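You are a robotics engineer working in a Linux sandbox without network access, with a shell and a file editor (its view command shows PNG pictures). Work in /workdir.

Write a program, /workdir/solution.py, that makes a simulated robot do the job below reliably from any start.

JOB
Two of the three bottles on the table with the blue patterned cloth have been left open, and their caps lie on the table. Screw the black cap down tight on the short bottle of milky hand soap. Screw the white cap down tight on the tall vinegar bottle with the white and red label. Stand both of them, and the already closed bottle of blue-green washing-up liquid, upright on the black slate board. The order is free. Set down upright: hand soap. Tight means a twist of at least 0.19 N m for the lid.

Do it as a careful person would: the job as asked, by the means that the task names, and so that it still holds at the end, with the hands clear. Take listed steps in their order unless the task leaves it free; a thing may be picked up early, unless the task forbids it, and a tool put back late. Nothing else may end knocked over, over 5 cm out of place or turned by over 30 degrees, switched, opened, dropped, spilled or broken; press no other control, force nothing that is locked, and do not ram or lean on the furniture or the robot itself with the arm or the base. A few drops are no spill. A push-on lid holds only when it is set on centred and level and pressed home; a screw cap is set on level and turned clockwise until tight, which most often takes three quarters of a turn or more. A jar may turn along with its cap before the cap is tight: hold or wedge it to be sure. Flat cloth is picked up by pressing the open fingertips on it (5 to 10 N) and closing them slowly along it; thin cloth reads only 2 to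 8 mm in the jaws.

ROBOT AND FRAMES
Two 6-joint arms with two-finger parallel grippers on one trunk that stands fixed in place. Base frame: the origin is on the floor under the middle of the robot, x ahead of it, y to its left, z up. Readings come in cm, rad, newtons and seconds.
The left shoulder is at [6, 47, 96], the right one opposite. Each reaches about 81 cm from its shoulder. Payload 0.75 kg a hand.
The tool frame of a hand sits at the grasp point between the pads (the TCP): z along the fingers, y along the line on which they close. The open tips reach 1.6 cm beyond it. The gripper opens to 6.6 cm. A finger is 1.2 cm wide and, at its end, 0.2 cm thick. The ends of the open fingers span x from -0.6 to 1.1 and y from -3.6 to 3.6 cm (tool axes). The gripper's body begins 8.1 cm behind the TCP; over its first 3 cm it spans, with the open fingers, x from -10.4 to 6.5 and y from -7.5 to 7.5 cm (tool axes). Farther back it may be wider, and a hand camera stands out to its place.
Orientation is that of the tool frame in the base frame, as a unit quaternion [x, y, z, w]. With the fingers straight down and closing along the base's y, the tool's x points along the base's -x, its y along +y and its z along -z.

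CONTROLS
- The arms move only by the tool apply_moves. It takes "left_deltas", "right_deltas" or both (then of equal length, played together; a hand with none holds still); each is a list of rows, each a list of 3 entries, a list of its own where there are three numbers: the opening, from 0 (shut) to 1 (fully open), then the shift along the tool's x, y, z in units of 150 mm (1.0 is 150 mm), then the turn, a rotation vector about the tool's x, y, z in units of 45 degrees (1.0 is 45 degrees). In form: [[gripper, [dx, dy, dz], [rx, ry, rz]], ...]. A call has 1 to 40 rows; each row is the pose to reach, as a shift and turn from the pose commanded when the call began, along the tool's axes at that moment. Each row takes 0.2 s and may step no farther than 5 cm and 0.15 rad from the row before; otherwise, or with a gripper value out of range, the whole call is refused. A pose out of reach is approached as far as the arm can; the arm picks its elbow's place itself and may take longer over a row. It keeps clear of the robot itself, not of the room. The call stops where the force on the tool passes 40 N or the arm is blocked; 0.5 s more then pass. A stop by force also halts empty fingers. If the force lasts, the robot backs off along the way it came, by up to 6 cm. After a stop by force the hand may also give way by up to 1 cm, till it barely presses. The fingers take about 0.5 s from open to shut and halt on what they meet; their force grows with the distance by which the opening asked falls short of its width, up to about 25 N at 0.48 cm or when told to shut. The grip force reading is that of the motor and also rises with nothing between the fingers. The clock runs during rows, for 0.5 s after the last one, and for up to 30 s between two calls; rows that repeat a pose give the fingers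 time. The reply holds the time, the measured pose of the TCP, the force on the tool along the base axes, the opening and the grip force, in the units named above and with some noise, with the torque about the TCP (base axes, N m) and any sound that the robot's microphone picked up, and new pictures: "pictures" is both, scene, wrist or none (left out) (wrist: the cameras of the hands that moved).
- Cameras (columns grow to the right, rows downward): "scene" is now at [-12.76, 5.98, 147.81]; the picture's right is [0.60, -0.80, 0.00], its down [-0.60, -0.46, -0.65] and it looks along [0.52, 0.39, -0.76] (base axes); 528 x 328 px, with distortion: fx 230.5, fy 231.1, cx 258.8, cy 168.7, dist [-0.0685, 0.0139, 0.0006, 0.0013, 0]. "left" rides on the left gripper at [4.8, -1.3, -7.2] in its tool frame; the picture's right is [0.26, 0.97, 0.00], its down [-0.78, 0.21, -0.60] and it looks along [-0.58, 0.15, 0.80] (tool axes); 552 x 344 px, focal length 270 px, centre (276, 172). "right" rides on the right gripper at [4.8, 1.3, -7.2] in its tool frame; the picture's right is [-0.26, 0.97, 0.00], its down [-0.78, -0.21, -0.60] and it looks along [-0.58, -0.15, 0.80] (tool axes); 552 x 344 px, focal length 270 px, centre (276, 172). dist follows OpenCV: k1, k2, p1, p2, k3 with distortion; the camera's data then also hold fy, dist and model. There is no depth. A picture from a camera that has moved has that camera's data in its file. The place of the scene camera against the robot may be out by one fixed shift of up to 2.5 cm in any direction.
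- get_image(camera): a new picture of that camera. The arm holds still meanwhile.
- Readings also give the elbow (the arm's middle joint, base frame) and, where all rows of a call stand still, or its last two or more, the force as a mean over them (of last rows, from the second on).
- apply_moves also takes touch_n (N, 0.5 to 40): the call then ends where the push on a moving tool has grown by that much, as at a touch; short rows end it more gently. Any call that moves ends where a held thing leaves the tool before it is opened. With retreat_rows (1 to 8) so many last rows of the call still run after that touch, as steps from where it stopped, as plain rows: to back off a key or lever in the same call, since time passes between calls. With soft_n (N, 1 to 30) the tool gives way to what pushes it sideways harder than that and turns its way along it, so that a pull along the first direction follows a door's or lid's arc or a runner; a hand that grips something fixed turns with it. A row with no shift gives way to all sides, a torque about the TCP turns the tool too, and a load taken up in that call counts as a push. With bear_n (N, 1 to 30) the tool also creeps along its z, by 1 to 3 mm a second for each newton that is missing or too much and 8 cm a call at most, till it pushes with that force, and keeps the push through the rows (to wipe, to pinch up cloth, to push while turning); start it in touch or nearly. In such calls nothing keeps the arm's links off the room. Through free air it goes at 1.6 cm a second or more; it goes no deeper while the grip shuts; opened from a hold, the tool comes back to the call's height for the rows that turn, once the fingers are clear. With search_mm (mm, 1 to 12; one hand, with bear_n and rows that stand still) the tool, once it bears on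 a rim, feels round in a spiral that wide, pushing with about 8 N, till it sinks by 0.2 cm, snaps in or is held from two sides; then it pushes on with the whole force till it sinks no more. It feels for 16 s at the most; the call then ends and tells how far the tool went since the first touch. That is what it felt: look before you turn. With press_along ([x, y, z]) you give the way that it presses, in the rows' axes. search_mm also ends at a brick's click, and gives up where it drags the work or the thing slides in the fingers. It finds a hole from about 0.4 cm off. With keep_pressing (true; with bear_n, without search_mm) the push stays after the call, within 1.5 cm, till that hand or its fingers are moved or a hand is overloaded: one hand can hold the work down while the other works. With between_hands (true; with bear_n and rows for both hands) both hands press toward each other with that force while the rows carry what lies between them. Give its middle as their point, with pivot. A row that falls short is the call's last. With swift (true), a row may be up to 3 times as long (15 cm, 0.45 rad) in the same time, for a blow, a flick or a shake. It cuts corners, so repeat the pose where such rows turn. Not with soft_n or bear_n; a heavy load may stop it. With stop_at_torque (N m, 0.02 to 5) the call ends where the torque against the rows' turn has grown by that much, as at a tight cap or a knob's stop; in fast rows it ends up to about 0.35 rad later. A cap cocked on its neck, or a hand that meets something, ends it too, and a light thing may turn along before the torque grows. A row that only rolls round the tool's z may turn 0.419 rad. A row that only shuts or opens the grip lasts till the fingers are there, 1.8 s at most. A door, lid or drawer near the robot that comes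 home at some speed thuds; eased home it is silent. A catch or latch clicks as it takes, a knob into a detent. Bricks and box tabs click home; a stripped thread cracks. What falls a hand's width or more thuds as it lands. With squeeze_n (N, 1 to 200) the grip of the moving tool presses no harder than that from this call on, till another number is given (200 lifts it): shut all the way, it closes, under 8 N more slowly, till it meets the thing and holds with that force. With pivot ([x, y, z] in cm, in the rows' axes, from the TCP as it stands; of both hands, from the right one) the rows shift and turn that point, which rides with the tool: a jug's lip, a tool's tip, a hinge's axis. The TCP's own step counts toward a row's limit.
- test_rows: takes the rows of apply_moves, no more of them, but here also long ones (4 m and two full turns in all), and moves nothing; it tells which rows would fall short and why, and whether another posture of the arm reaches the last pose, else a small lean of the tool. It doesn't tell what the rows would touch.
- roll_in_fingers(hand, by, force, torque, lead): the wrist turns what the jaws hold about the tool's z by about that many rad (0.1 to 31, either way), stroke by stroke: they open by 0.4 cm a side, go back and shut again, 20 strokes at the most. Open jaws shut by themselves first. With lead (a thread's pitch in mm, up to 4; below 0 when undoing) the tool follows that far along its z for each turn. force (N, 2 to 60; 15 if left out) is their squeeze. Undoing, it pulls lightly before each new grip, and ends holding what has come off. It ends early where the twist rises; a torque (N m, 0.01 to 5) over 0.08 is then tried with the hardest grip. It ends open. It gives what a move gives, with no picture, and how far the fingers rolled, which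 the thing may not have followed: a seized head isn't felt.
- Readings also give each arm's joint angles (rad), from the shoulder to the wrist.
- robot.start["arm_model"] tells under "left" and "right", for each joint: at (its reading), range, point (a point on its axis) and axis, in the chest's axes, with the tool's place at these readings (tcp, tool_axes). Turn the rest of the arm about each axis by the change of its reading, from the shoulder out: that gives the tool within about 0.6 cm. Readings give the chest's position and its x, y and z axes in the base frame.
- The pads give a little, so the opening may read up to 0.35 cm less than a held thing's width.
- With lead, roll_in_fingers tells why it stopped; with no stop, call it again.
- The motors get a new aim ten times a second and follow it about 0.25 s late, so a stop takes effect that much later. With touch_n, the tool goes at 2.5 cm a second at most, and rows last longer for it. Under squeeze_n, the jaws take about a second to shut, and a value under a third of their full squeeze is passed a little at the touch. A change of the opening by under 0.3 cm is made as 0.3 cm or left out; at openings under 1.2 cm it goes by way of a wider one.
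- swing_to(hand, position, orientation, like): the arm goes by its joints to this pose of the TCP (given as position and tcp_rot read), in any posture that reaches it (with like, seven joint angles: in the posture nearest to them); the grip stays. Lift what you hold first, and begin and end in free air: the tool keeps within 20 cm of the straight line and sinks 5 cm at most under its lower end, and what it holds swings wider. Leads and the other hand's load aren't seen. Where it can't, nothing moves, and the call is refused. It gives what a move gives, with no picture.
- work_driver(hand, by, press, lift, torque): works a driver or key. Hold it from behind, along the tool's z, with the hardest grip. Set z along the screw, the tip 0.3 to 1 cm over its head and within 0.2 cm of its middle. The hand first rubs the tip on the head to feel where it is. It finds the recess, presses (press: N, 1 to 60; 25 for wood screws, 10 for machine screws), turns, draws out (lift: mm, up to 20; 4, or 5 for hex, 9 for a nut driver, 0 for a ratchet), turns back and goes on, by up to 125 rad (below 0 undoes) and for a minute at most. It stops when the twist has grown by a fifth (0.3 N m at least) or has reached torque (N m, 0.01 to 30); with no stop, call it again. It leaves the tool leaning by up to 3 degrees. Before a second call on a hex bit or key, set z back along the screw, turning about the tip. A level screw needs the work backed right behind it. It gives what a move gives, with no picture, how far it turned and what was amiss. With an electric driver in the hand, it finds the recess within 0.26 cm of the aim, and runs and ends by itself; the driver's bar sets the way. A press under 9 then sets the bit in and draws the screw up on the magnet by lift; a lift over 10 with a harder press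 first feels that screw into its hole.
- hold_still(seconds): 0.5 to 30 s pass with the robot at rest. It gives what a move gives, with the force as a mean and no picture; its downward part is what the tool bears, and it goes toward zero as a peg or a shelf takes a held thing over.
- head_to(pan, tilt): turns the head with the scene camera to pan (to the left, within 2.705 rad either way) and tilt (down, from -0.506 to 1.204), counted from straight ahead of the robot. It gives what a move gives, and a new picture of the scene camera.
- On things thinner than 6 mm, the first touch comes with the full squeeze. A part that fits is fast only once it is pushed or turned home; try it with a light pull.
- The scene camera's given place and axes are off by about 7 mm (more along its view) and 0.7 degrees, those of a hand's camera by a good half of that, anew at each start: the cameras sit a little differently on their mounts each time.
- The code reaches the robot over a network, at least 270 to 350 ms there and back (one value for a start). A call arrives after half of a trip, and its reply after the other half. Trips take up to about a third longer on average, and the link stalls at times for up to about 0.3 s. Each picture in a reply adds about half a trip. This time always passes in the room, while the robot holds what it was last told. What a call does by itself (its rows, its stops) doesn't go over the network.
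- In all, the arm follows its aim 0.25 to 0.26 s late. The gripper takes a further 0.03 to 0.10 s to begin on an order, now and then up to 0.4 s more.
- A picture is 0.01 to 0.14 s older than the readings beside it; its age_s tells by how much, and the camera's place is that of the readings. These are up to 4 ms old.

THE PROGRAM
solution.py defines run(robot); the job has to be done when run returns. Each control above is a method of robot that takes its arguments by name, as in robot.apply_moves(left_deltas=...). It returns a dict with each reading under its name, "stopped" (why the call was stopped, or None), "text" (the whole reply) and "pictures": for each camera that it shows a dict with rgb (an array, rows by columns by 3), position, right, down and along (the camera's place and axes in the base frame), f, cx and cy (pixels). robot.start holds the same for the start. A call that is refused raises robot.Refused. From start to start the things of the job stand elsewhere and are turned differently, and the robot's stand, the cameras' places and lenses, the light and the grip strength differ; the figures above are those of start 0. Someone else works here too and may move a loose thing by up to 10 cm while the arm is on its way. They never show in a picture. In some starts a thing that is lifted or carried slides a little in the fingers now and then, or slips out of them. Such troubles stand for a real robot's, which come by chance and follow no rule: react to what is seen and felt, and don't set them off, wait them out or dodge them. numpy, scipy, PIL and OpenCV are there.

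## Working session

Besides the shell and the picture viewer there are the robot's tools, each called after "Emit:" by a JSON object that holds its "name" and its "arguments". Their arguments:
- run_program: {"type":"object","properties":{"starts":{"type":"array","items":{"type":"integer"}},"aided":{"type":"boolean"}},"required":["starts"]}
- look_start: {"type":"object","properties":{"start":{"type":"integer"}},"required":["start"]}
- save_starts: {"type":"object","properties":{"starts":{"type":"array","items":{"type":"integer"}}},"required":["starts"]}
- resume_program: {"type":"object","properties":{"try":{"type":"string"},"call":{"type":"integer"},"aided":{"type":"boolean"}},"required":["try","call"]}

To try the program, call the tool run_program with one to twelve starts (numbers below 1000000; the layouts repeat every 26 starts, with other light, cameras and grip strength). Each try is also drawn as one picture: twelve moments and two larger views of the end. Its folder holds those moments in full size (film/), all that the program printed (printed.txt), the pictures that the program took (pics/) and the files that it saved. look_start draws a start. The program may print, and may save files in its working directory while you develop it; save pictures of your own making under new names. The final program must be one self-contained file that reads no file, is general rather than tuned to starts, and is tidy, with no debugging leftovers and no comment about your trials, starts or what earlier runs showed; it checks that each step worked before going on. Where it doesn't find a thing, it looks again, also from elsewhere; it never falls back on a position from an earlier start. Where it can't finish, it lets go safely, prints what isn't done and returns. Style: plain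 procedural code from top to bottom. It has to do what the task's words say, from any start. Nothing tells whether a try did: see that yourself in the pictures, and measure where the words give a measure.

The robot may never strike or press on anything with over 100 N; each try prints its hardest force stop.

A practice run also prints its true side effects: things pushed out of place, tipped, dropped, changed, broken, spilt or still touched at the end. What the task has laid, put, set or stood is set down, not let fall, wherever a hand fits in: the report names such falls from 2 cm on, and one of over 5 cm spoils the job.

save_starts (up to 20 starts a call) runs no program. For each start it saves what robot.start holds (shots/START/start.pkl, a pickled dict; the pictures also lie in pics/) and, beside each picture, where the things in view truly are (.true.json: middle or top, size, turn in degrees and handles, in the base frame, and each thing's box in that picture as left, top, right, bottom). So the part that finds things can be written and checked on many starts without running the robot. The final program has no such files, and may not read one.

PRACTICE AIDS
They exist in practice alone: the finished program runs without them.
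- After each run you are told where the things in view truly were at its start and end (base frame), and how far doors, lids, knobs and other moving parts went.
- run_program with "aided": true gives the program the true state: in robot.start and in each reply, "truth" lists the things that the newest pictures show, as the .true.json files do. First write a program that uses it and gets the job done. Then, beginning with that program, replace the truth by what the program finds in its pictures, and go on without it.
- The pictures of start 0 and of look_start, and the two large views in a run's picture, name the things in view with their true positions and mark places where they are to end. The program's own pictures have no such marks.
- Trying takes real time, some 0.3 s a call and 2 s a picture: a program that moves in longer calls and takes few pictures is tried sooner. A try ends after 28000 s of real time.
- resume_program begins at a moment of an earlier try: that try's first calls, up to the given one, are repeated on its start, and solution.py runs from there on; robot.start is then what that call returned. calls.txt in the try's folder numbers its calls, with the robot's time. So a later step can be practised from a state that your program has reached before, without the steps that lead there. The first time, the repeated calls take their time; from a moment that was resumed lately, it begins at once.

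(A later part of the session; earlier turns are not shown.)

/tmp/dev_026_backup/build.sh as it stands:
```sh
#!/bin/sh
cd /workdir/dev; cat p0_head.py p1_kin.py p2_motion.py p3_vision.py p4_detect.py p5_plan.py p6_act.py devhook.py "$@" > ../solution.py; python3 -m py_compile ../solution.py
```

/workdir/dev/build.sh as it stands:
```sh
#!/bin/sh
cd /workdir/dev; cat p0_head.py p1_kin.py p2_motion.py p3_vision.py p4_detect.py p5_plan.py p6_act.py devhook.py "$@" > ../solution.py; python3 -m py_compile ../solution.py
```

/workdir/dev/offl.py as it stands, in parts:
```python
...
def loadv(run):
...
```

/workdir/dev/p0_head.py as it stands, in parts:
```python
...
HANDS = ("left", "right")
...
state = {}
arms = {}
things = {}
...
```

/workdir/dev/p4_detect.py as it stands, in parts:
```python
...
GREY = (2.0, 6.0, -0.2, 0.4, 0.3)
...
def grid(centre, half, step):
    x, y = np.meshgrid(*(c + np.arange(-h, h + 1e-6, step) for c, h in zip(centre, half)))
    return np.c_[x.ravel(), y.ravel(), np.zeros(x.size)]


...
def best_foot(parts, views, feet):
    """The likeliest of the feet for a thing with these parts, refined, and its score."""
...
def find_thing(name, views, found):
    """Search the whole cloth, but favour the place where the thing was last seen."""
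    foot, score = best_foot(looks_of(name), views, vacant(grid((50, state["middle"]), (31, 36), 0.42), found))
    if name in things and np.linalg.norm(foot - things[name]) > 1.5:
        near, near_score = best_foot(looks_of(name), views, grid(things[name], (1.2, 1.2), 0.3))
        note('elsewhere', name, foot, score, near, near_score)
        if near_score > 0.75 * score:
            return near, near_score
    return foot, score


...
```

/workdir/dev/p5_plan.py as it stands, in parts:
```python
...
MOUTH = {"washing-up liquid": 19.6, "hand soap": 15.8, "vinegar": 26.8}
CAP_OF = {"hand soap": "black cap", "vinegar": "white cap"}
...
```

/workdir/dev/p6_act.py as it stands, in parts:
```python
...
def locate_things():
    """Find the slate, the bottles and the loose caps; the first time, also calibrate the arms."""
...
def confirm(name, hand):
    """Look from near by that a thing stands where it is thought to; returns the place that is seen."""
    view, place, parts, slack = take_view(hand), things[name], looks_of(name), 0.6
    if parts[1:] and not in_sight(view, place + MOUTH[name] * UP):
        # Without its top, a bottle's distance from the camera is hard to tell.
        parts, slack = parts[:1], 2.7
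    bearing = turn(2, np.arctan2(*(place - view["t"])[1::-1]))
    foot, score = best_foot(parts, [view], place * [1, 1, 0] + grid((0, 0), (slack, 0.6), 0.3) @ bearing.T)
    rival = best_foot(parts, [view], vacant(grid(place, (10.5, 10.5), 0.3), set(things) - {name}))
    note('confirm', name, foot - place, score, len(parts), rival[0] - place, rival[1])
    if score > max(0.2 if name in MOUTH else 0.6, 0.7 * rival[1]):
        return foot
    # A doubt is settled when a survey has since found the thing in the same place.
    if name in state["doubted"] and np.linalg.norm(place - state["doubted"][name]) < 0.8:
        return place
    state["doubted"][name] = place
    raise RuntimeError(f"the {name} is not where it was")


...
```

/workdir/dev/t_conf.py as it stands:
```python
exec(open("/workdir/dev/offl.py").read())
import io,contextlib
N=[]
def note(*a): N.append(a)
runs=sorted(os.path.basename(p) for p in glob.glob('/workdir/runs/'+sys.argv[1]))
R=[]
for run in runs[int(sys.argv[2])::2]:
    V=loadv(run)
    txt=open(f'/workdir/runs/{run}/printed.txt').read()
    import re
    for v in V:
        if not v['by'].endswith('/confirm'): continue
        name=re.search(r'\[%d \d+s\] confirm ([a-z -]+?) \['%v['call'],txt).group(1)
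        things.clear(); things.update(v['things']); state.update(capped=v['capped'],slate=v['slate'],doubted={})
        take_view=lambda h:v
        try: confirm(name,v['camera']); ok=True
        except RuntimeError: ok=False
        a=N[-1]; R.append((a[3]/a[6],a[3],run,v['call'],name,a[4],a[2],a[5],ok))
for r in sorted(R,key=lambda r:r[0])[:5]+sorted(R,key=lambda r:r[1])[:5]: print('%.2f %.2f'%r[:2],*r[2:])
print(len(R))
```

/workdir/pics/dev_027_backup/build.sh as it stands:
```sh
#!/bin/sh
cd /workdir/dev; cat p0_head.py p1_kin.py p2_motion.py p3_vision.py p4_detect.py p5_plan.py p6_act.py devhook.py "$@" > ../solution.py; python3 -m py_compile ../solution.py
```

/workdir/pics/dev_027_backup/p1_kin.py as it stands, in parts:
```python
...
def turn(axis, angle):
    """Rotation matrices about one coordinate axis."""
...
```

```bash
cd /workdir/dev; python3 - <<'EOF'
def sub(path,old,new):
    s=open(path).read(); assert s.count(old)==1,(path,old,s.count(old)); open(path,'w').write(s.replace(old,new))
sub('p4_detect.py','''    """Search the whole cloth, but favour the place where the thing was last seen."""''','''    """Search the whole cloth, but favour the place where a bottle was last seen."""''')
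sub('p4_detect.py','if name in things and np.linalg.norm(foot - things[name]) > 1.5:','if name in MOUTH and name in things and np.linalg.norm(foot - things[name]) > 1.5:')
sub('p6_act.py','''    bearing = turn(2, np.arctan2(*(place - view["t"])[1::-1]))
    foot, score = best_foot(parts, [view], place * [1, 1, 0] + grid((0, 0), (slack, 0.6), 0.3) @ bearing.T)
''','''    x, y, _ = place - view["t"]
    near = place * [1, 1, 0] + grid((0, 0), (slack, 0.6), 0.3) @ turn(2, np.arctan2(y, x)).T
    foot, score = best_foot(parts, [view], near)
''')
EOF
cat > t_loc2.py <<'EOF'
exec(open("/workdir/dev/offl.py").read())
N=[]
def note(*a): N.append(a)
runs=sorted(os.path.basename(p) for p in glob.glob('/workdir/runs/'+sys.argv[1]))
for run in runs[int(sys.argv[2])::2]:
    V=loadv(run); groups=[]
    for i,v in enumerate(V):
        if 'survey' in v['by']:
            if groups and groups[-1][-1]==i-1: groups[-1].append(i)
            else: groups.append([i])
    for g in groups:
        G=[V[i] for i in g]; things.clear(); things.update(G[0]['things']); state.update(capped=G[0]['capped'],slate=G[0]['slate'],calibrated=True)
        for h in HANDS: arms[h]['load']=None
        if G[0]['things']:
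            for b,c in CAP_OF.items():
                if b not in state['capped'] and c not in things: arms['left']['load']=c
        look_around=lambda t:G; N.clear(); locate_things()
        after=V[g[-1]+1]['things'] if g[-1]+1<len(V) else G[0]['things']
        sc={a[1]:a[3] for a in N if a[0]=='found'}
        print(run,G[0]['call'],'slate %.2f'%[a[3] for a in N if a[0]=='slate'][0],' '.join('%s %.2f d%.1f'%(k[:2],sc.get(k,0),np.linalg.norm(things[k]-after[k])) for k in things if k in after),'ELSE' if any(a[0]=='elsewhere' for a in N) else '',flush=True)
EOF
(python3 t_loc2.py '027_*' 0 > /tmp/c0.txt 2>&1 & python3 t_loc2.py '027_*' 1 > /tmp/c1.txt 2>&1; wait); cat /tmp/c0.txt /tmp/c1.txt | sort
```

```text
027_start12 205 slate 0.55 ha 0.46 d0.1 vi 0.53 d0.2 wa 0.31 d0.1 
027_start12 5 slate 0.71 ha 0.47 d0.0 vi 0.50 d0.0 wa 0.50 d0.0 bl 0.67 d0.1 wh 0.64 d0.0 
027_start13 217 slate 0.61 ha 0.51 d0.2 vi 0.50 d0.2 wa 0.33 d0.5 
027_start13 5 slate 0.85 ha 0.63 d0.0 vi 0.54 d0.0 wa 0.42 d0.0 bl 0.68 d0.0 wh 0.47 d0.0 
027_start14 212 slate 0.52 ha 0.45 d0.4 vi 0.52 d0.4 wa 0.31 d0.6 
027_start14 5 slate 0.66 ha 0.72 d0.0 vi 0.45 d0.1 wa 0.57 d0.0 bl 0.71 d0.1 wh 0.70 d0.1 
027_start15 151 slate 0.66 ha 0.64 d0.0 vi 0.63 d0.0 wa 0.26 d0.0 wh 0.69 d0.0 
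027_start15 257 slate 0.60 ha 0.56 d0.2 vi 0.54 d0.6 wa 0.29 d0.1 
027_start15 5 slate 0.86 ha 0.55 d0.0 vi 0.57 d0.0 wa 0.58 d0.0 bl 0.79 d0.1 wh 0.60 d73.6 
027_start16 170 slate 0.55 ha 0.57 d0.0 vi 0.51 d0.0 wa 0.29 d0.0 
027_start16 229 slate 0.63 ha 0.56 d0.0 vi 0.34 d0.0 wa 0.26 d0.0 
027_start16 291 slate 0.62 ha 0.55 d0.0 vi 0.38 d0.0 wa 0.29 d0.0 
027_start16 5 slate 0.86 ha 0.33 d0.0 vi 0.58 d0.0 wa 0.40 d0.0 bl 0.67 d0.0 wh 0.57 d0.0 
027_start17 207 slate 0.56 ha 0.50 d0.2 vi 0.57 d0.4 wa 0.31 d0.2 
027_start17 5 slate 0.79 ha 0.64 d0.0 vi 0.60 d0.0 wa 0.52 d0.0 bl 0.64 d0.1 wh 0.63 d0.0 
027_start18 205 slate 0.53 ha 0.47 d0.1 vi 0.50 d0.6 wa 0.27 d0.1 
027_start18 5 slate 0.73 ha 0.65 d0.0 vi 0.54 d0.0 wa 0.44 d0.0 bl 0.70 d0.0 wh 0.60 d0.1 
027_start19 151 slate 0.53 ha 0.59 d0.0 vi 0.50 d0.0 wa 0.34 d0.0 
027_start19 249 slate 0.50 ha 0.55 d0.1 vi 0.55 d0.4 wa 0.30 d0.0 
027_start19 5 slate 0.82 ha 0.66 d0.0 vi 0.67 d0.0 wa 0.55 d0.0 bl 0.78 d0.0 wh 0.77 d0.0 
027_start20 205 slate 0.50 ha 0.53 d0.1 vi 0.58 d0.6 wa 0.31 d0.4 
027_start20 5 slate 0.78 ha 0.57 d0.0 vi 0.59 d0.0 wa 0.58 d0.0 bl 0.79 d0.0 wh 0.52 d0.1 
027_start21 208 slate 0.60 ha 0.51 d0.4 vi 0.51 d0.3 wa 0.31 d0.2 
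027_start21 5 slate 0.85 ha 0.63 d0.0 vi 0.51 d0.0 wa 0.55 d0.0 bl 0.67 d0.1 wh 0.65 d0.1 
027_start22 220 slate 0.63 ha 0.56 d0.1 vi 0.57 d0.2 wa 0.38 d0.7 
027_start22 5 slate 0.77 ha 0.53 d0.0 vi 0.66 d0.0 wa 0.44 d0.0 bl 0.58 d0.0 wh 0.57 d0.0 
027_start23 204 slate 0.55 ha 0.53 d0.1 vi 0.48 d0.6 wa 0.30 d0.2 
027_start23 5 slate 0.76 ha 0.66 d0.0 vi 0.37 d0.0 wa 0.53 d0.0 bl 0.77 d0.1 wh 0.72 d0.0 
```

```bash
cd /workdir/dev; ./build.sh
```

```text
(no output)
```

Emit:
{"name": "run_program", "arguments": {"starts": [26,27,28,29,30,31,32,33,34,35,36,37]}}

```text
start 26: the program ran to its end; ended at 634 s after 233 calls; force stops 0; side effects: none; picture: runs/028_start26/film.png
truly, at the start (base frame, cm): washing-up liquid bottle middle [30.8, 18.3, 84.8], turned 74.0 degrees; slate board middle [67.9, 17.2, 75.8], turned -170.0 degrees; hand soap bottle middle [42.0, 34.0, 82.8], turned 0.0 degrees; vinegar cleaner bottle middle [45.6, 12.7, 88.3], turned -153.0 degrees; lid middle [30.8, 18.3, 94.2], turned 74.0 degrees; lid middle [32.0, 37.0, 75.7], turned 0.0 degrees
truly, at the end (base frame, cm): washing-up liquid bottle middle [74.4, 19.5, 86.6], turned 123.0 degrees; slate board middle [67.9, 17.2, 75.8], turned -170.0 degrees; hand soap bottle middle [64.9, 17.5, 84.6], turned 26.0 degrees; vinegar cleaner bottle middle [56.8, 16.3, 90.1], turned -158.0 degrees; lid middle [56.8, 16.3, 103.0], turned -87.0 degrees
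07 
[129 360s] move vinegar left 0.30 [45.46 12.79 -1.92] [34.96 14.29 -1.92] 5.07 
[131 370s] confirm vinegar [0.05 0.09 0.  ] 0.71 2 [0.05 0.1  0.  ] 0.71 
[133 373s] confirm vinegar [0.11 0.07 0.  ] 0.78 2 [0.11 0.08 0.  ] 0.77 
[136 378s] gripped vinegar 2.11 [-0.02 -0.05 22.75] 
[139 385s] carry vinegar 2.11 [-0.02 -0.17  0.64] 
[141 388s]   descended [-0.05 -0.04  0.1 ] 
[142 390s] down vinegar [ 0.01 -0.13 -0.03] 2.11 
[145 396s] confirm vinegar [-0.01  0.19  0.  ] 0.80 2 [-0.01  0.2   0.  ] 0.80 
== checkpoint 145 step
[146 401s] work cost vinegar 1.31 None 
[146 401s] cap vinegar left 
[148 408s] confirm white cap [-0.07  0.12  0.  ] 1.00 1 [-0.07  0.12  0.  ] 1.00 
[153 415s]   descended [-0.02  0.22 -0.1 ] 
[154 417s] gripped white cap 2.79 [0.05 0.16 1.75] 
[158 434s] confirm vinegar [ 0.01  0.26 -0.  ] 0.90 1 [ 0.01  0.26 -0.  ] 0.89 
[160 436s] confirm vinegar [-0.04  0.3   0.  ] 0.95 1 [-0.04  0.3   0.  ] 0.98 
[162 441s] gripped vinegar 4.80 [-0.04 -0.07 14.16] 
== checkpoint 162 held
[164 443s] held cap [-0.17  0.02  0.1  -0.03] 0.63 
[164 443s] top vinegar [ 0.01  0.19 -0.02  0.  ] 0.60 
[168 449s]   descended [-0.   -0.07  0.08] 
[169 453s] set vinegar [ 0.38 -0.24  0.84]  
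[172 457s] top vinegar [ 0.27 -0.28  0.46  0.  ] 0.53 
[172 457s] cap on neck vinegar  
[176 463s]   descended [-0.06 -0.12  0.2 ] 
[177 465s] regripped vinegar 2.79 
   [178] stopped: stopped in row 34 (left hand): the torque grew by the amount asked; the commanded pose is now the measured one
[181 479s] tighten [0.32 0.33 0.55] 2.77 
[181 479s] turned vinegar 4.82 True [ 0.03  0.18 27.32]  
== checkpoint 185 step
[187 498s] move vinegar left 0.30 [35.26 14.07 -1.4 ] [56.26 15.57 -1.4 ] 9.51 
[189 507s] confirm vinegar [ 0.28  0.66 -0.  ] 0.72 2 [ 0.28  0.68 -0.  ] 0.74 
[191 510s] confirm vinegar [ 0.29  0.71 -0.  ] 0.71 2 [0.27 0.72 0.  ] 0.82 
[193 515s] gripped vinegar 1.98 [-0.03 -0.1  22.67] 
[195 519s] carry vinegar 1.98 [ 0.09  0.18 -0.13] 
[196 522s] carry vinegar 1.98 [-0.04 -0.22  0.01] 
[198 525s]   descended [0.03 0.09 0.06] 
[199 527s] down vinegar [ 0.05  0.07 -0.15] 1.98 
[202 533s] confirm vinegar [0.41 0.73 0.  ] 0.82 2 [0.4  0.72 0.  ] 0.88 
== checkpoint 202 step
[233 633s] slate [68. 18.] 10.50 0.51 
[233 633s]    before [0.51] 
[233 633s] found hand soap [64.54 17.65 76.89] 0.38 3.02 
[233 633s] found vinegar [56.68 16.31 76.89] 0.45 2.56 
[233 633s] found washing-up liquid [74.24 19.71 76.89] 0.28 2.16 
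Done.
real 1441 [(181, 1153), (52, 126)]

start 27: the program ran to its end; ended at 631 s after 220 calls; force stops 0; side effects: none; picture: runs/028_start27/film.png
truly, at the start (base frame, cm): washing-up liquid bottle middle [38.5, -7.1, 84.8], turned -48.0 degrees; slate board middle [64.0, -10.0, 75.8], turned 0.0 degrees; hand soap bottle middle [42.0, 4.0, 82.8], turned 0.0 degrees; vinegar cleaner bottle middle [31.3, -17.6, 88.3], turned 119.0 degrees; lid middle [38.5, -7.1, 94.2], turned -48.0 degrees; lid middle [32.0, 7.0, 75.7], turned 0.0 degrees; lid middle [32.0, -27.0, 75.7], turned 0.0 degrees
truly, at the end (base frame, cm): washing-up liquid bottle middle [69.9, -9.3, 86.6], turned -15.0 degrees; slate board middle [64.0, -10.0, 75.8], turned 0.0 degrees; hand soap bottle middle [60.5, -8.8, 84.6], turned -31.0 degrees; vinegar cleaner bottle middle [52.1, -10.8, 90.1], turned 112.0 degrees; lid middle [52.1, -10.8, 103.0], turned 37.0 degrees
113 350s] confirm hand soap [-0.04 -0.1   0.  ] 1.03 2 [-0.04 -0.1   0.  ] 1.03 
[115 353s] confirm hand soap [ 0.02 -0.08  0.  ] 1.00 2 [ 0.02 -0.08  0.  ] 1.00 
[117 357s] gripped hand soap 2.64 [ 0.03  0.23 15.57] 
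[120 364s] carry hand soap 2.64 [0.02 0.25 0.33] 
[121 367s] carry hand soap 2.64 [-0.11 -0.1   0.25] 
[123 370s]   descended [0.12 0.11 0.28] 
[124 372s] down hand soap [0.24 0.23 0.23] 2.64 
[127 378s] confirm hand soap [-0.19 -0.08 -0.  ] 1.05 2 [-0.2  -0.07  0.  ] 1.05 
== checkpoint 127 step
[128 385s] work cost vinegar 6.75 None 
[128 385s] cap vinegar right 
[130 391s] confirm white cap [ 0.13 -0.05  0.  ] 1.00 1 [ 0.13 -0.05  0.  ] 1.00 
[135 398s]   descended [ 0.05  0.05 -0.04] 
[136 400s] gripped white cap 2.82 [0.24 0.14 1.85] 
[141 423s] confirm vinegar [-0.02 -0.06  0.  ] 0.52 1 [-0.02 -0.07  0.  ] 0.52 
[143 426s] confirm vinegar [-0.12 -0.15  0.  ] 0.64 1 [-0.12 -0.15  0.  ] 0.63 
[145 430s] gripped vinegar 4.83 [-0.08  0.27 14.04] 
== checkpoint 145 held
[147 433s] held cap [-0.14 -0.09  0.15 -0.02] 0.65 
[147 433s] top vinegar [-0.14 -0.19  0.03 -0.  ] 0.54 
[151 439s]   descended [-0.04  0.01  0.08] 
[152 443s] set vinegar [ 0.36 -0.02  0.66]  
[155 447s] top vinegar [0.29 0.08 0.36 0.  ] 0.50 
[155 447s] cap on neck vinegar  
[159 453s]   descended [0.03 0.03 0.05] 
[160 455s] regripped vinegar 2.79 
   [161] stopped: stopped in row 34 (right hand): the torque grew by the amount asked; the commanded pose is now the measured one
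[165 471s] tighten [0.33 0.37 0.37 0.53] 2.79 
[165 471s] turned vinegar 4.89 True [-0.37  0.24 27.23]  
== checkpoint 169 step
[171 487s] move vinegar right 0.30 [ 31.2  -18.06  -0.35] [ 52.2  -12.06  -0.35] 9.93 
[173 498s] confirm vinegar [-0.26  0.71  0.  ] 0.55 2 [1.85 0.14 0.  ] 0.63 
[175 501s] confirm vinegar [-0.28  0.6   0.  ] 0.76 2 [-0.78  0.73  0.  ] 0.79 
[177 506s] gripped vinegar 2.01 [ 0.08 -0.06 22.86] 
[180 512s] carry vinegar 2.01 [0.01 0.13 0.04] 
[181 514s] carry vinegar 2.01 [-0.15  0.12  0.01] 
[183 518s]   descended [ 0.09  0.02 -0.01] 
[184 520s] down vinegar [0.13 0.16 0.07] 2.01 
[187 526s] confirm vinegar [-0.39  0.52  0.  ] 0.56 2 [-0.4   0.41  0.  ] 0.56 
== checkpoint 187 step
[220 631s] slate [ 64. -10.] 0.00 0.53 
[220 631s]    before [0.53] 
[220 631s] found hand soap [60.36 -9.63 76.82] 0.57 2.43 
[220 631s] found vinegar [ 52.03 -11.55  76.82] 0.54 2.03 
[220 631s] found washing-up liquid [ 69.65 -10.13  76.82] 0.33 2.33 
Done.
real 1302 [(169, 1006), (51, 111)]

start 28: the program ran to its end; ended at 626 s after 235 calls; force stops 0; side effects: none; picture: runs/028_start28/film.png
truly, at the start (base frame, cm): washing-up liquid bottle middle [42.8, 6.1, 84.8], turned -108.0 degrees; slate board middle [64.0, 10.0, 75.8], turned 0.0 degrees; hand soap bottle middle [42.0, 24.0, 82.8], turned 0.0 degrees; vinegar cleaner bottle middle [42.0, -4.0, 88.3], turned 0.0 degrees; lid middle [42.8, 6.1, 94.2], turned -108.0 degrees; lid middle [32.0, -7.0, 75.7], turned 0.0 degrees; lid middle [32.0, 27.0, 75.7], turned 0.0 degrees
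truly, at the end (base frame, cm): washing-up liquid bottle middle [70.0, 11.9, 86.6], turned -88.0 degrees; slate board middle [64.0, 10.0, 75.8], turned 0.0 degrees; hand soap bottle middle [61.8, 10.9, 84.6], turned -3.0 degrees; vinegar cleaner bottle middle [53.3, 9.0, 90.1], turned 30.0 degrees
0.44  0.21  0.  ] 0.69 2 [-0.45  0.2   0.  ] 0.71 
[130 356s] confirm vinegar [-0.38  0.24  0.  ] 0.70 2 [-0.37  0.25  0.  ] 0.67 
[134 362s] gripped vinegar 2.11 [-0.03  0.03 22.77] 
[137 368s] carry vinegar 2.11 [ 0.1  -0.21  0.46] 
[138 370s] carry vinegar 2.11 [0.06 0.12 0.27] 
[140 372s]   descended [-0.01  0.08  0.03] 
[141 375s] down vinegar [ 0.07  0.18 -0.04] 2.11 
[144 380s] confirm vinegar [-0.4   0.09  0.  ] 0.91 2 [-0.39  0.08  0.  ] 0.92 
== checkpoint 144 step
[145 387s] work cost vinegar 7.12 None 
[145 387s] cap vinegar right 
[147 394s] confirm white cap [ 0.01 -0.04 -0.  ] 1.00 1 [ 0.01 -0.03 -0.  ] 1.00 
[152 401s]   descended [0.15 0.17 0.06] 
[153 402s] gripped white cap 2.85 [0.14 0.13 1.84] 
[157 420s] confirm vinegar [ 0.16 -0.57  0.  ] 0.79 1 [ 0.19 -0.59  0.  ] 0.79 
[159 423s] confirm vinegar [ 0.91 -1.31  0.  ] 0.60 1 [ 0.9 -1.3  0. ] 0.59 
[161 426s] gripped vinegar 4.77 [-0.15 -0.02 14.06] 
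== checkpoint 161 held
[163 429s] held cap [ 0.2  -0.03  0.12 -0.02] 0.63 
[163 429s] top vinegar [ 0.02 -0.12  0.15  0.  ] 0.63 
[167 435s]   descended [ 0.12 -0.06 -0.08] 
[168 438s] set vinegar [0.53 0.14 0.68]  
[171 443s] top vinegar [ 0.54  0.01  0.46 -0.  ] 0.57 
[171 443s] cap on neck vinegar  
[175 448s]   descended [-0.05 -0.03 -0.11] 
[176 450s] regripped vinegar 2.78 
   [177] stopped: stopped in row 34 (right hand): the torque grew by the amount asked; the commanded pose is now the measured one
[180 463s] tighten [0.31 0.33 0.6 ] 2.82 
[180 463s] turned vinegar 4.78 True [-0.39 -0.03 27.04]  
== checkpoint 184 step
[186 482s] move vinegar left 0.30 [ 36.73 -16.34  -0.7 ] [53.23  9.16 -0.17] 16.77 
[188 493s] confirm vinegar [0.25 0.68 0.  ] 0.63 2 [0.19 0.66 0.  ] 0.63 
[190 496s] confirm vinegar [-0.68  0.55  0.  ] 0.69 2 [-0.67  0.55  0.  ] 0.73 
[192 501s] gripped vinegar 1.98 [-0.04 -0.09 22.81] 
[195 506s] carry vinegar 1.98 [ 0.04 -0.17  0.44] 
[196 510s] carry vinegar 1.98 [-0.17  0.23  0.9 ] 
[197 512s] carry vinegar 1.98 [ 0.2  -0.21 -0.63] 
[199 514s]   descended [-0.01  0.15  0.56] 
[200 517s] down vinegar [-0.05  0.1   0.1 ] 1.98 
[203 522s] confirm vinegar [ 0.28 -0.82  0.  ] 0.59 2 [ 0.28 -0.82  0.  ] 0.63 
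== checkpoint 203 step
[235 626s] slate [64. 10.] 0.00 0.59 
[235 626s]    before [0.58] 
[235 626s] found hand soap [61.82 10.55 76.89] 0.47 2.75 
[235 626s] found vinegar [53.35  8.73 76.89] 0.55 2.73 
[235 626s] found washing-up liquid [70.68 11.16 76.89] 0.28 1.54 
Done.
real 1422 [(182, 1143), (53, 120)]

start 29: the program ran to its end; ended at 608 s after 233 calls; force stops 0; side effects: none; picture: runs/028_start29/film.png
truly, at the start (base frame, cm): washing-up liquid bottle middle [30.1, 12.0, 84.8], turned 43.0 degrees; slate board middle [62.7, 8.7, 75.8], turned 7.0 degrees; hand soap bottle middle [37.0, 24.0, 82.8], turned 0.0 degrees; vinegar cleaner bottle middle [29.9, 0.1, 88.3], turned 114.0 degrees; lid middle [30.1, 12.0, 94.2], turned 43.0 degrees; lid middle [27.0, -7.0, 75.7], turned 0.0 degrees; lid middle [27.0, 27.0, 75.7], turned 0.0 degrees
truly, at the end (base frame, cm): washing-up liquid bottle middle [69.3, 10.2, 86.6], turned 66.0 degrees; slate board middle [62.7, 8.7, 75.8], turned 7.0 degrees; hand soap bottle middle [59.6, 8.9, 84.6], turned 12.0 degrees; vinegar cleaner bottle middle [51.5, 6.7, 90.1], turned 107.0 degrees
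9   -1.57] 12.45 
[128 351s] confirm vinegar [0.02 0.05 0.  ] 0.80 2 [0.03 0.05 0.  ] 0.80 
[130 354s] confirm vinegar [0.14 0.12 0.  ] 0.83 2 [0.14 0.12 0.  ] 0.83 
[132 358s] gripped vinegar 2.09 [ 0.06 -0.17 22.69] 
[135 364s] carry vinegar 2.09 [-0.06  0.24  0.78] 
[136 366s] carry vinegar 2.09 [ 0.02 -0.12 -0.14] 
[138 368s]   descended [ 0.08 -0.04  0.04] 
[139 371s] down vinegar [ 0.18 -0.12 -0.11] 2.09 
[142 376s] confirm vinegar [-0.01 -0.03  0.  ] 0.61 2 [-0.01 -0.03  0.  ] 0.61 
== checkpoint 142 step
[143 381s] work cost vinegar 6.22 None 
[143 381s] cap vinegar right 
[145 389s] confirm white cap [ 0.03 -0.25 -0.  ] 1.00 1 [ 0.01 -0.25 -0.  ] 1.00 
[150 396s]   descended [-0.    0.12  0.04] 
[151 397s] gripped white cap 2.83 [0.01 0.12 1.84] 
[155 410s] confirm vinegar [ 0.06 -0.27  0.  ] 0.62 1 [ 0.08 -0.3   0.  ] 0.62 
[157 413s] confirm vinegar [ 0.13 -0.52  0.  ] 0.60 1 [ 0.12 -0.52  0.  ] 0.60 
[159 417s] gripped vinegar 4.87 [ 0.14  0.34 14.22] 
== checkpoint 159 held
[161 420s] held cap [ 0.04 -0.08  0.09 -0.01] 0.70 
[161 420s] top vinegar [ 0.24 -0.33  0.02 -0.  ] 0.59 
[165 426s]   descended [-0.02 -0.04  0.15] 
[166 429s] set vinegar [0.35 0.05 0.76]  
[169 433s] top vinegar [0.35 0.02 0.45 0.  ] 0.56 
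[169 433s] cap on neck vinegar  
[173 439s]   descended [-0.01 -0.01 -0.11] 
[174 440s] regripped vinegar 2.78 
   [175] stopped: stopped in row 34 (right hand): the torque grew by the amount asked; the commanded pose is now the measured one
[179 453s] tighten [0.3  0.32 0.38 0.54] 2.81 
[179 453s] turned vinegar 4.93 True [-0.5   0.22 27.08]  
== checkpoint 183 step
[185 469s] move vinegar left 0.30 [ 37.02 -13.33  -1.57] [52.02  7.67 -1.57] 12.46 
[187 478s] confirm vinegar [-0.2   0.02 -0.  ] 0.70 2 [-0.2   0.16  0.  ] 0.71 
[189 481s] confirm vinegar [-0.29  0.85  0.  ] 0.82 2 [-0.28  0.8   0.  ] 0.81 
[191 485s] gripped vinegar 2.04 [ 0.11 -0.04 22.67] 
[194 491s] carry vinegar 2.04 [-0.02  0.04  0.28] 
[195 494s] carry vinegar 2.04 [-0.1   0.25  1.19] 
[197 497s]   descended [ 0.11 -0.06  0.11] 
[198 499s] down vinegar [-0.01 -0.18 -0.08] 2.04 
[201 504s] confirm vinegar [ 0.02 -0.25  0.  ] 0.91 2 [ 0.03 -0.25  0.  ] 0.91 
== checkpoint 201 step
[233 608s] slate [63. 10.] 7.50 0.59 
[233 608s]    before [0.59] 
[233 608s] found hand soap [59.92  9.61 76.82] 0.40 3.29 
[233 608s] found vinegar [51.93  7.36 76.82] 0.59 2.68 
[233 608s] found washing-up liquid [69.46 11.03 76.82] 0.29 2.52 
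Done.
real 1367 [(180, 1086), (53, 122)]

start 30: the program ran to its end; ended at 673 s after 241 calls; force stops 0; side effects: none; picture: runs/028_start30/film.png
truly, at the start (base frame, cm): washing-up liquid bottle middle [27.8, -3.7, 84.8], turned -110.0 degrees; slate board middle [58.5, 4.8, 75.8], turned -178.0 degrees; hand soap bottle middle [37.0, 19.0, 82.8], turned 0.0 degrees; vinegar cleaner bottle middle [37.0, -9.0, 88.3], turned 0.0 degrees; lid middle [27.8, -3.7, 94.2], turned -110.0 degrees; lid middle [27.0, -12.0, 75.7], turned 0.0 degrees; lid middle [27.0, 22.0, 75.7], turned 0.0 degrees
truly, at the end (base frame, cm): washing-up liquid bottle middle [65.5, 7.4, 86.6], turned -49.0 degrees; slate board middle [58.5, 4.8, 75.8], turned -178.0 degrees; hand soap bottle middle [56.9, 5.3, 84.6], turned -5.0 degrees; vinegar cleaner bottle middle [48.2, 5.2, 90.1], turned -12.0 degrees
 [-0.34  0.23  0.  ] 0.73 2 [-0.32  0.2   0.  ] 0.72 
[137 405s] confirm vinegar [-0.22  0.21  0.  ] 0.62 2 [-0.23  0.24  0.  ] 0.61 
[139 409s] gripped vinegar 2.10 [ 0.08  0.04 22.9 ] 
[142 414s] carry vinegar 2.10 [0.08 0.08 0.56] 
[144 417s]   descended [-0.    0.06  0.01] 
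[145 420s] down vinegar [0.14 0.21 0.08] 2.10 
[148 425s] confirm vinegar [-0.24  0.09  0.  ] 0.62 2 [-0.22  0.08  0.  ] 0.61 
== checkpoint 148 step
[149 432s] work cost vinegar 9.56 None 
[149 432s] cap vinegar right 
[151 441s] confirm white cap [0.05 0.03 0.  ] 1.00 1 [0.06 0.01 0.  ] 1.00 
[156 449s]   descended [ 0.01 -0.1  -0.05] 
[157 451s] gripped white cap 2.80 [0.04 0.02 1.78] 
[161 465s] confirm vinegar [-0.24 -0.45  0.  ] 0.76 1 [-0.25 -0.45  0.  ] 0.76 
[163 468s] confirm vinegar [-0.46 -0.66  0.  ] 0.52 1 [-0.45 -0.65  0.  ] 0.54 
[165 472s] gripped vinegar 4.87 [ 0.07  0.32 14.05] 
== checkpoint 165 held
[167 474s] held cap [-0.05  0.02  0.15  0.02] 0.69 
[167 474s] top vinegar [ 0.11 -0.11  0.13  0.  ] 0.60 
[171 481s]   descended [ 0.03 -0.1   0.07] 
[172 484s] set vinegar [0.48 0.17 0.72]  
[175 488s] top vinegar [ 0.38 -0.08  0.39  0.  ] 0.53 
[175 488s] cap on neck vinegar  
[179 494s]   descended [-0.04 -0.07  0.13] 
[180 496s] regripped vinegar 2.80 
   [181] stopped: stopped in row 34 (right hand): the torque grew by the amount asked; the commanded pose is now the measured one
[186 511s] tighten [0.28 0.34 0.37 0.37 0.47] 2.80 
[186 511s] turned vinegar 4.95 True [-0.35  0.3  27.27]  
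== checkpoint 190 step
[192 528s] move vinegar right 0.30 [ 35.45 -15.14   0.35] [47.45  4.36  0.35] 7.88 
[194 539s] confirm vinegar [-0.51  0.89 -0.  ] 0.50 2 [-0.5  0.9 -0. ] 0.55 
[196 542s] confirm vinegar [-0.53  0.87  0.  ] 0.59 2 [-0.52  0.88  0.  ] 0.61 
[198 546s] gripped vinegar 2.13 [ 0.02  0.05 22.72] 
[201 552s] carry vinegar 2.13 [-0.23 -0.01  0.24] 
[202 555s] carry vinegar 2.13 [ 0.09  0.03 -0.37] 
[204 558s]   descended [0.08 0.1  0.37] 
[205 560s] down vinegar [ 0.14  0.2  -0.06] 2.10 
[208 565s] confirm vinegar [-0.02  0.6   0.  ] 0.61 2 [-0.01  0.6  -0.  ] 0.64 
== checkpoint 208 step
[241 673s] slate [58.   5.5] 0.00 0.53 
[241 673s]    before [0.52] 
[241 673s] found hand soap [56.11  5.1  76.84] 0.49 3.20 
[241 673s] found vinegar [47.62  5.27 76.84] 0.50 3.62 
[241 673s] elsewhere washing-up liquid [64.82  7.09 76.84] 0.31 [64.8   7.04 76.84] 0.28 
[241 673s] found washing-up liquid [64.8   7.04 76.84] 0.28 0.66 
Done.
real 1519 [(187, 1226), (54, 121)]

start 31: the program ran to its end; ended at 632 s after 221 calls; force stops 0; side effects: none; picture: runs/028_start31/film.png
truly, at the start (base frame, cm): washing-up liquid bottle middle [30.9, -5.0, 84.8], turned 122.0 degrees; slate board middle [62.3, -5.2, 75.8], turned -179.0 degrees; hand soap bottle middle [42.0, 14.0, 82.8], turned 0.0 degrees; vinegar cleaner bottle middle [40.3, -6.9, 88.3], turned -78.0 degrees; lid middle [30.9, -5.0, 94.2], turned 122.0 degrees; lid middle [32.0, -17.0, 75.7], turned 0.0 degrees; lid middle [32.0, 17.0, 75.7], turned 0.0 degrees
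truly, at the end (base frame, cm): washing-up liquid bottle middle [67.5, -4.7, 86.6], turned 101.0 degrees; slate board middle [62.3, -5.2, 75.8], turned -179.0 degrees; hand soap bottle middle [58.5, -4.0, 84.6], turned 11.0 degrees; vinegar cleaner bottle middle [50.0, -6.4, 90.1], turned -81.0 degrees
-0.14  0.06  0.  ] 0.97 2 [-0.15  0.08  0.  ] 0.95 
[117 358s] confirm vinegar [-0.09  0.07  0.  ] 1.04 2 [-0.09  0.08  0.  ] 1.02 
[119 363s] gripped vinegar 2.06 [ 0.04 -0.15 22.77] 
[122 369s] carry vinegar 2.06 [ 0.18 -0.16  0.72] 
[123 371s] carry vinegar 2.06 [-0.01  0.35  0.37] 
[125 374s]   descended [-0.09 -0.29  0.46] 
[126 376s] down vinegar [-0.07 -0.48 -0.04] 2.06 
[129 382s] confirm vinegar [ 0.27 -0.11  0.  ] 0.76 2 [ 0.28 -0.12  0.  ] 0.74 
== checkpoint 129 step
[130 390s] work cost vinegar 0.66 None 
[130 390s] cap vinegar right 
[132 395s] confirm white cap [-0.03  0.02 -0.  ] 1.00 1 [-0.03  0.02 -0.  ] 1.00 
[137 402s]   descended [0.15 0.17 0.13] 
[138 404s] gripped white cap 2.83 [0.16 0.2  1.87] 
[143 424s] confirm vinegar [ 0.05 -0.38 -0.  ] 0.94 1 [ 0.11 -0.23 -0.  ] 0.93 
[145 427s] confirm vinegar [ 0.05 -0.19  0.  ] 0.93 1 [ 0.05 -0.19  0.  ] 0.93 
[147 431s] gripped vinegar 4.82 [ 0.26  0.17 14.09] 
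== checkpoint 147 held
[149 434s] held cap [-0.03 -0.07  0.03 -0.  ] 0.68 
[149 434s] top vinegar [-0.03 -0.02  0.09 -0.  ] 0.57 
[153 440s]   descended [ 0.05 -0.01  0.18] 
[154 444s] set vinegar [0.38 0.11 0.68]  
[157 448s] top vinegar [ 0.26  0.06  0.28 -0.  ] 0.51 
[157 448s] cap on neck vinegar  
[161 454s]   descended [-0.08 -0.02  0.1 ] 
[162 456s] regripped vinegar 2.79 
   [163] stopped: stopped in row 35 (right hand): the torque grew by the amount asked; the commanded pose is now the measured one
[165 466s] tighten [0.31 0.69] 2.79 
[165 466s] turned vinegar 4.77 True [-0.06  0.02 27.28]  
== checkpoint 169 step
[171 482s] move vinegar right 0.30 [25.14 -8.68  0.35] [50.64 -5.68  0.35] 15.51 
[173 493s] confirm vinegar [-0.07 -0.26  0.  ] 0.70 2 [-0.07 -0.26  0.  ] 0.73 
[175 496s] confirm vinegar [-0.34 -0.37 -0.  ] 0.80 2 [-0.32 -0.36 -0.  ] 0.80 
[177 501s] gripped vinegar 2.06 [ 0.03  0.2  22.96] 
[180 506s] carry vinegar 2.03 [-0.15  0.1  -0.06] 
[181 509s] carry vinegar 2.03 [-0.    0.2  -0.15] 
[182 511s] carry vinegar 2.03 [-0.06  0.07 -0.02] 
[184 514s]   descended [0.09 0.03 0.17] 
[185 516s] down vinegar [0.03 0.09 0.97] 2.03 
[188 521s] confirm vinegar [-0.96 -0.64  0.  ] 0.62 2 [-1.09 -0.64  0.  ] 0.68 
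== checkpoint 188 step
[221 632s] slate [62. -4.] 0.00 0.56 
[221 632s]    before [0.55] 
[221 632s] found hand soap [58.03 -3.74 76.86] 0.49 2.54 
[221 632s] found vinegar [49.47 -6.13 76.86] 0.40 1.47 
[221 632s] found washing-up liquid [67.24 -4.49 76.86] 0.31 2.69 
Done.
real 1300 [(170, 1002), (51, 108)]

start 32: the program ran to its end; ended at 681 s after 248 calls; force stops 0; side effects: none; picture: runs/028_start32/film.png
truly, at the start (base frame, cm): washing-up liquid bottle middle [33.1, -16.2, 84.8], turned -87.0 degrees; slate board middle [63.4, -12.4, 75.8], turned 1.0 degrees; hand soap bottle middle [42.0, 4.0, 82.8], turned 0.0 degrees; vinegar cleaner bottle middle [42.0, -24.0, 88.3], turned 0.0 degrees; lid middle [33.1, -16.2, 94.2], turned -87.0 degrees; lid middle [32.0, -27.0, 75.7], turned 0.0 degrees
truly, at the end (base frame, cm): washing-up liquid bottle middle [70.9, -13.2, 86.6], turned -98.0 degrees; slate board middle [63.4, -12.4, 75.8], turned 1.0 degrees; hand soap bottle middle [61.7, -10.9, 84.6], turned -40.0 degrees; vinegar cleaner bottle middle [51.5, -11.7, 90.1], turned -15.0 degrees; lid middle [51.5, -11.7, 103.0], turned -99.0 degrees
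22s] confirm vinegar [0.08 0.05 0.  ] 0.72 2 [0.08 0.05 0.  ] 0.72 
== checkpoint 146 step
[147 429s] work cost vinegar 0.42 None 
[147 429s] cap vinegar right 
[149 434s] confirm white cap [-0.11 -0.13  0.  ] 1.00 1 [-0.11 -0.13  0.  ] 1.00 
[154 442s]   descended [-0.03 -0.14 -0.06] 
[155 443s] gripped white cap 2.81 [-0.04 -0.14  1.75] 
[159 460s] confirm vinegar [ 0.25 -0.21  0.  ] 0.74 1 [ 0.25 -0.2   0.  ] 0.75 
[161 463s] confirm vinegar [ 0.16 -0.02  0.  ] 0.57 1 [-0.36 -2.34  0.  ] 0.57 
[163 467s] gripped vinegar 4.84 [-0.11  0.38 14.21] 
== checkpoint 163 held
[165 469s] held cap [-0.14  0.    0.11  0.  ] 0.67 
[165 469s] top vinegar [-0.35 -0.12  0.04  0.  ] 0.52 
[169 475s]   descended [-0.05 -0.01  0.08] 
[170 479s] set vinegar [ 0.4   0.15 -0.19]  
[171 482s] set vinegar [ 0.83  0.2  -0.1 ]  
[172 485s] set vinegar [1.17 0.22 0.15]  
[173 487s] set vinegar [0.96 0.24 0.17]  
[176 492s] held cap [-0.3  -0.05  0.21  0.22] 0.63 
[176 492s] top vinegar [0.33 0.1  0.07 0.  ] 0.58 
[180 499s]   descended [-0.06 -0.02 -0.1 ] 
[181 503s] set vinegar [-0.07  0.13  0.79]  
[184 507s] top vinegar [ 0.3  -0.06  0.4  -0.  ] 0.49 
[184 507s] cap on neck vinegar  
[188 513s]   descended [ 0.03  0.08 -0.06] 
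[189 514s] regripped vinegar 2.81 
   [190] stopped: stopped in row 34 (right hand): the torque grew by the amount asked; the commanded pose is now the measured one
[194 528s] tighten [0.29 0.38 0.48 0.54] 2.81 
[194 528s] turned vinegar 4.96 True [-0.44  0.58 27.09]  
== checkpoint 198 step
[200 544s] move vinegar right 0.30 [ 34.9  -14.29  -0.17] [ 52.9  -11.29  -0.17] 6.68 
[202 555s] confirm vinegar [-0.02  0.44 -0.  ] 0.67 2 [ 0.03  0.42 -0.  ] 0.66 
[204 558s] confirm vinegar [0.72 0.23 0.  ] 0.65 2 [-0.04  0.39  0.  ] 0.62 
[206 562s] gripped vinegar 2.03 [ 0.1   0.03 22.82] 
[209 568s] carry vinegar 2.03 [-0.17 -0.07 -0.17] 
[210 570s] carry vinegar 2.03 [0.1  0.15 0.12] 
[212 573s]   descended [ 0.01 -0.05  0.1 ] 
[213 576s] down vinegar [-0.03  0.02  0.88] 2.03 
[216 581s] confirm vinegar [-1.14  0.08  0.  ] 0.58 2 [-1.35  0.21  0.  ] 0.67 
== checkpoint 216 step
[248 681s] slate [ 63.5 -11. ] 0.00 0.55 
[248 681s]    before [0.55] 
[248 681s] found hand soap [ 61.36 -10.04  76.83] 0.58 2.34 
[248 681s] elsewhere vinegar [ 51.39 -10.97  76.83] 0.50 [ 51.4  -10.98  76.83] 0.50 
[248 681s] found vinegar [ 51.4  -10.98  76.83] 0.50 1.90 
[248 681s] found washing-up liquid [ 70.85 -12.33  76.83] 0.52 1.37 
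Done.
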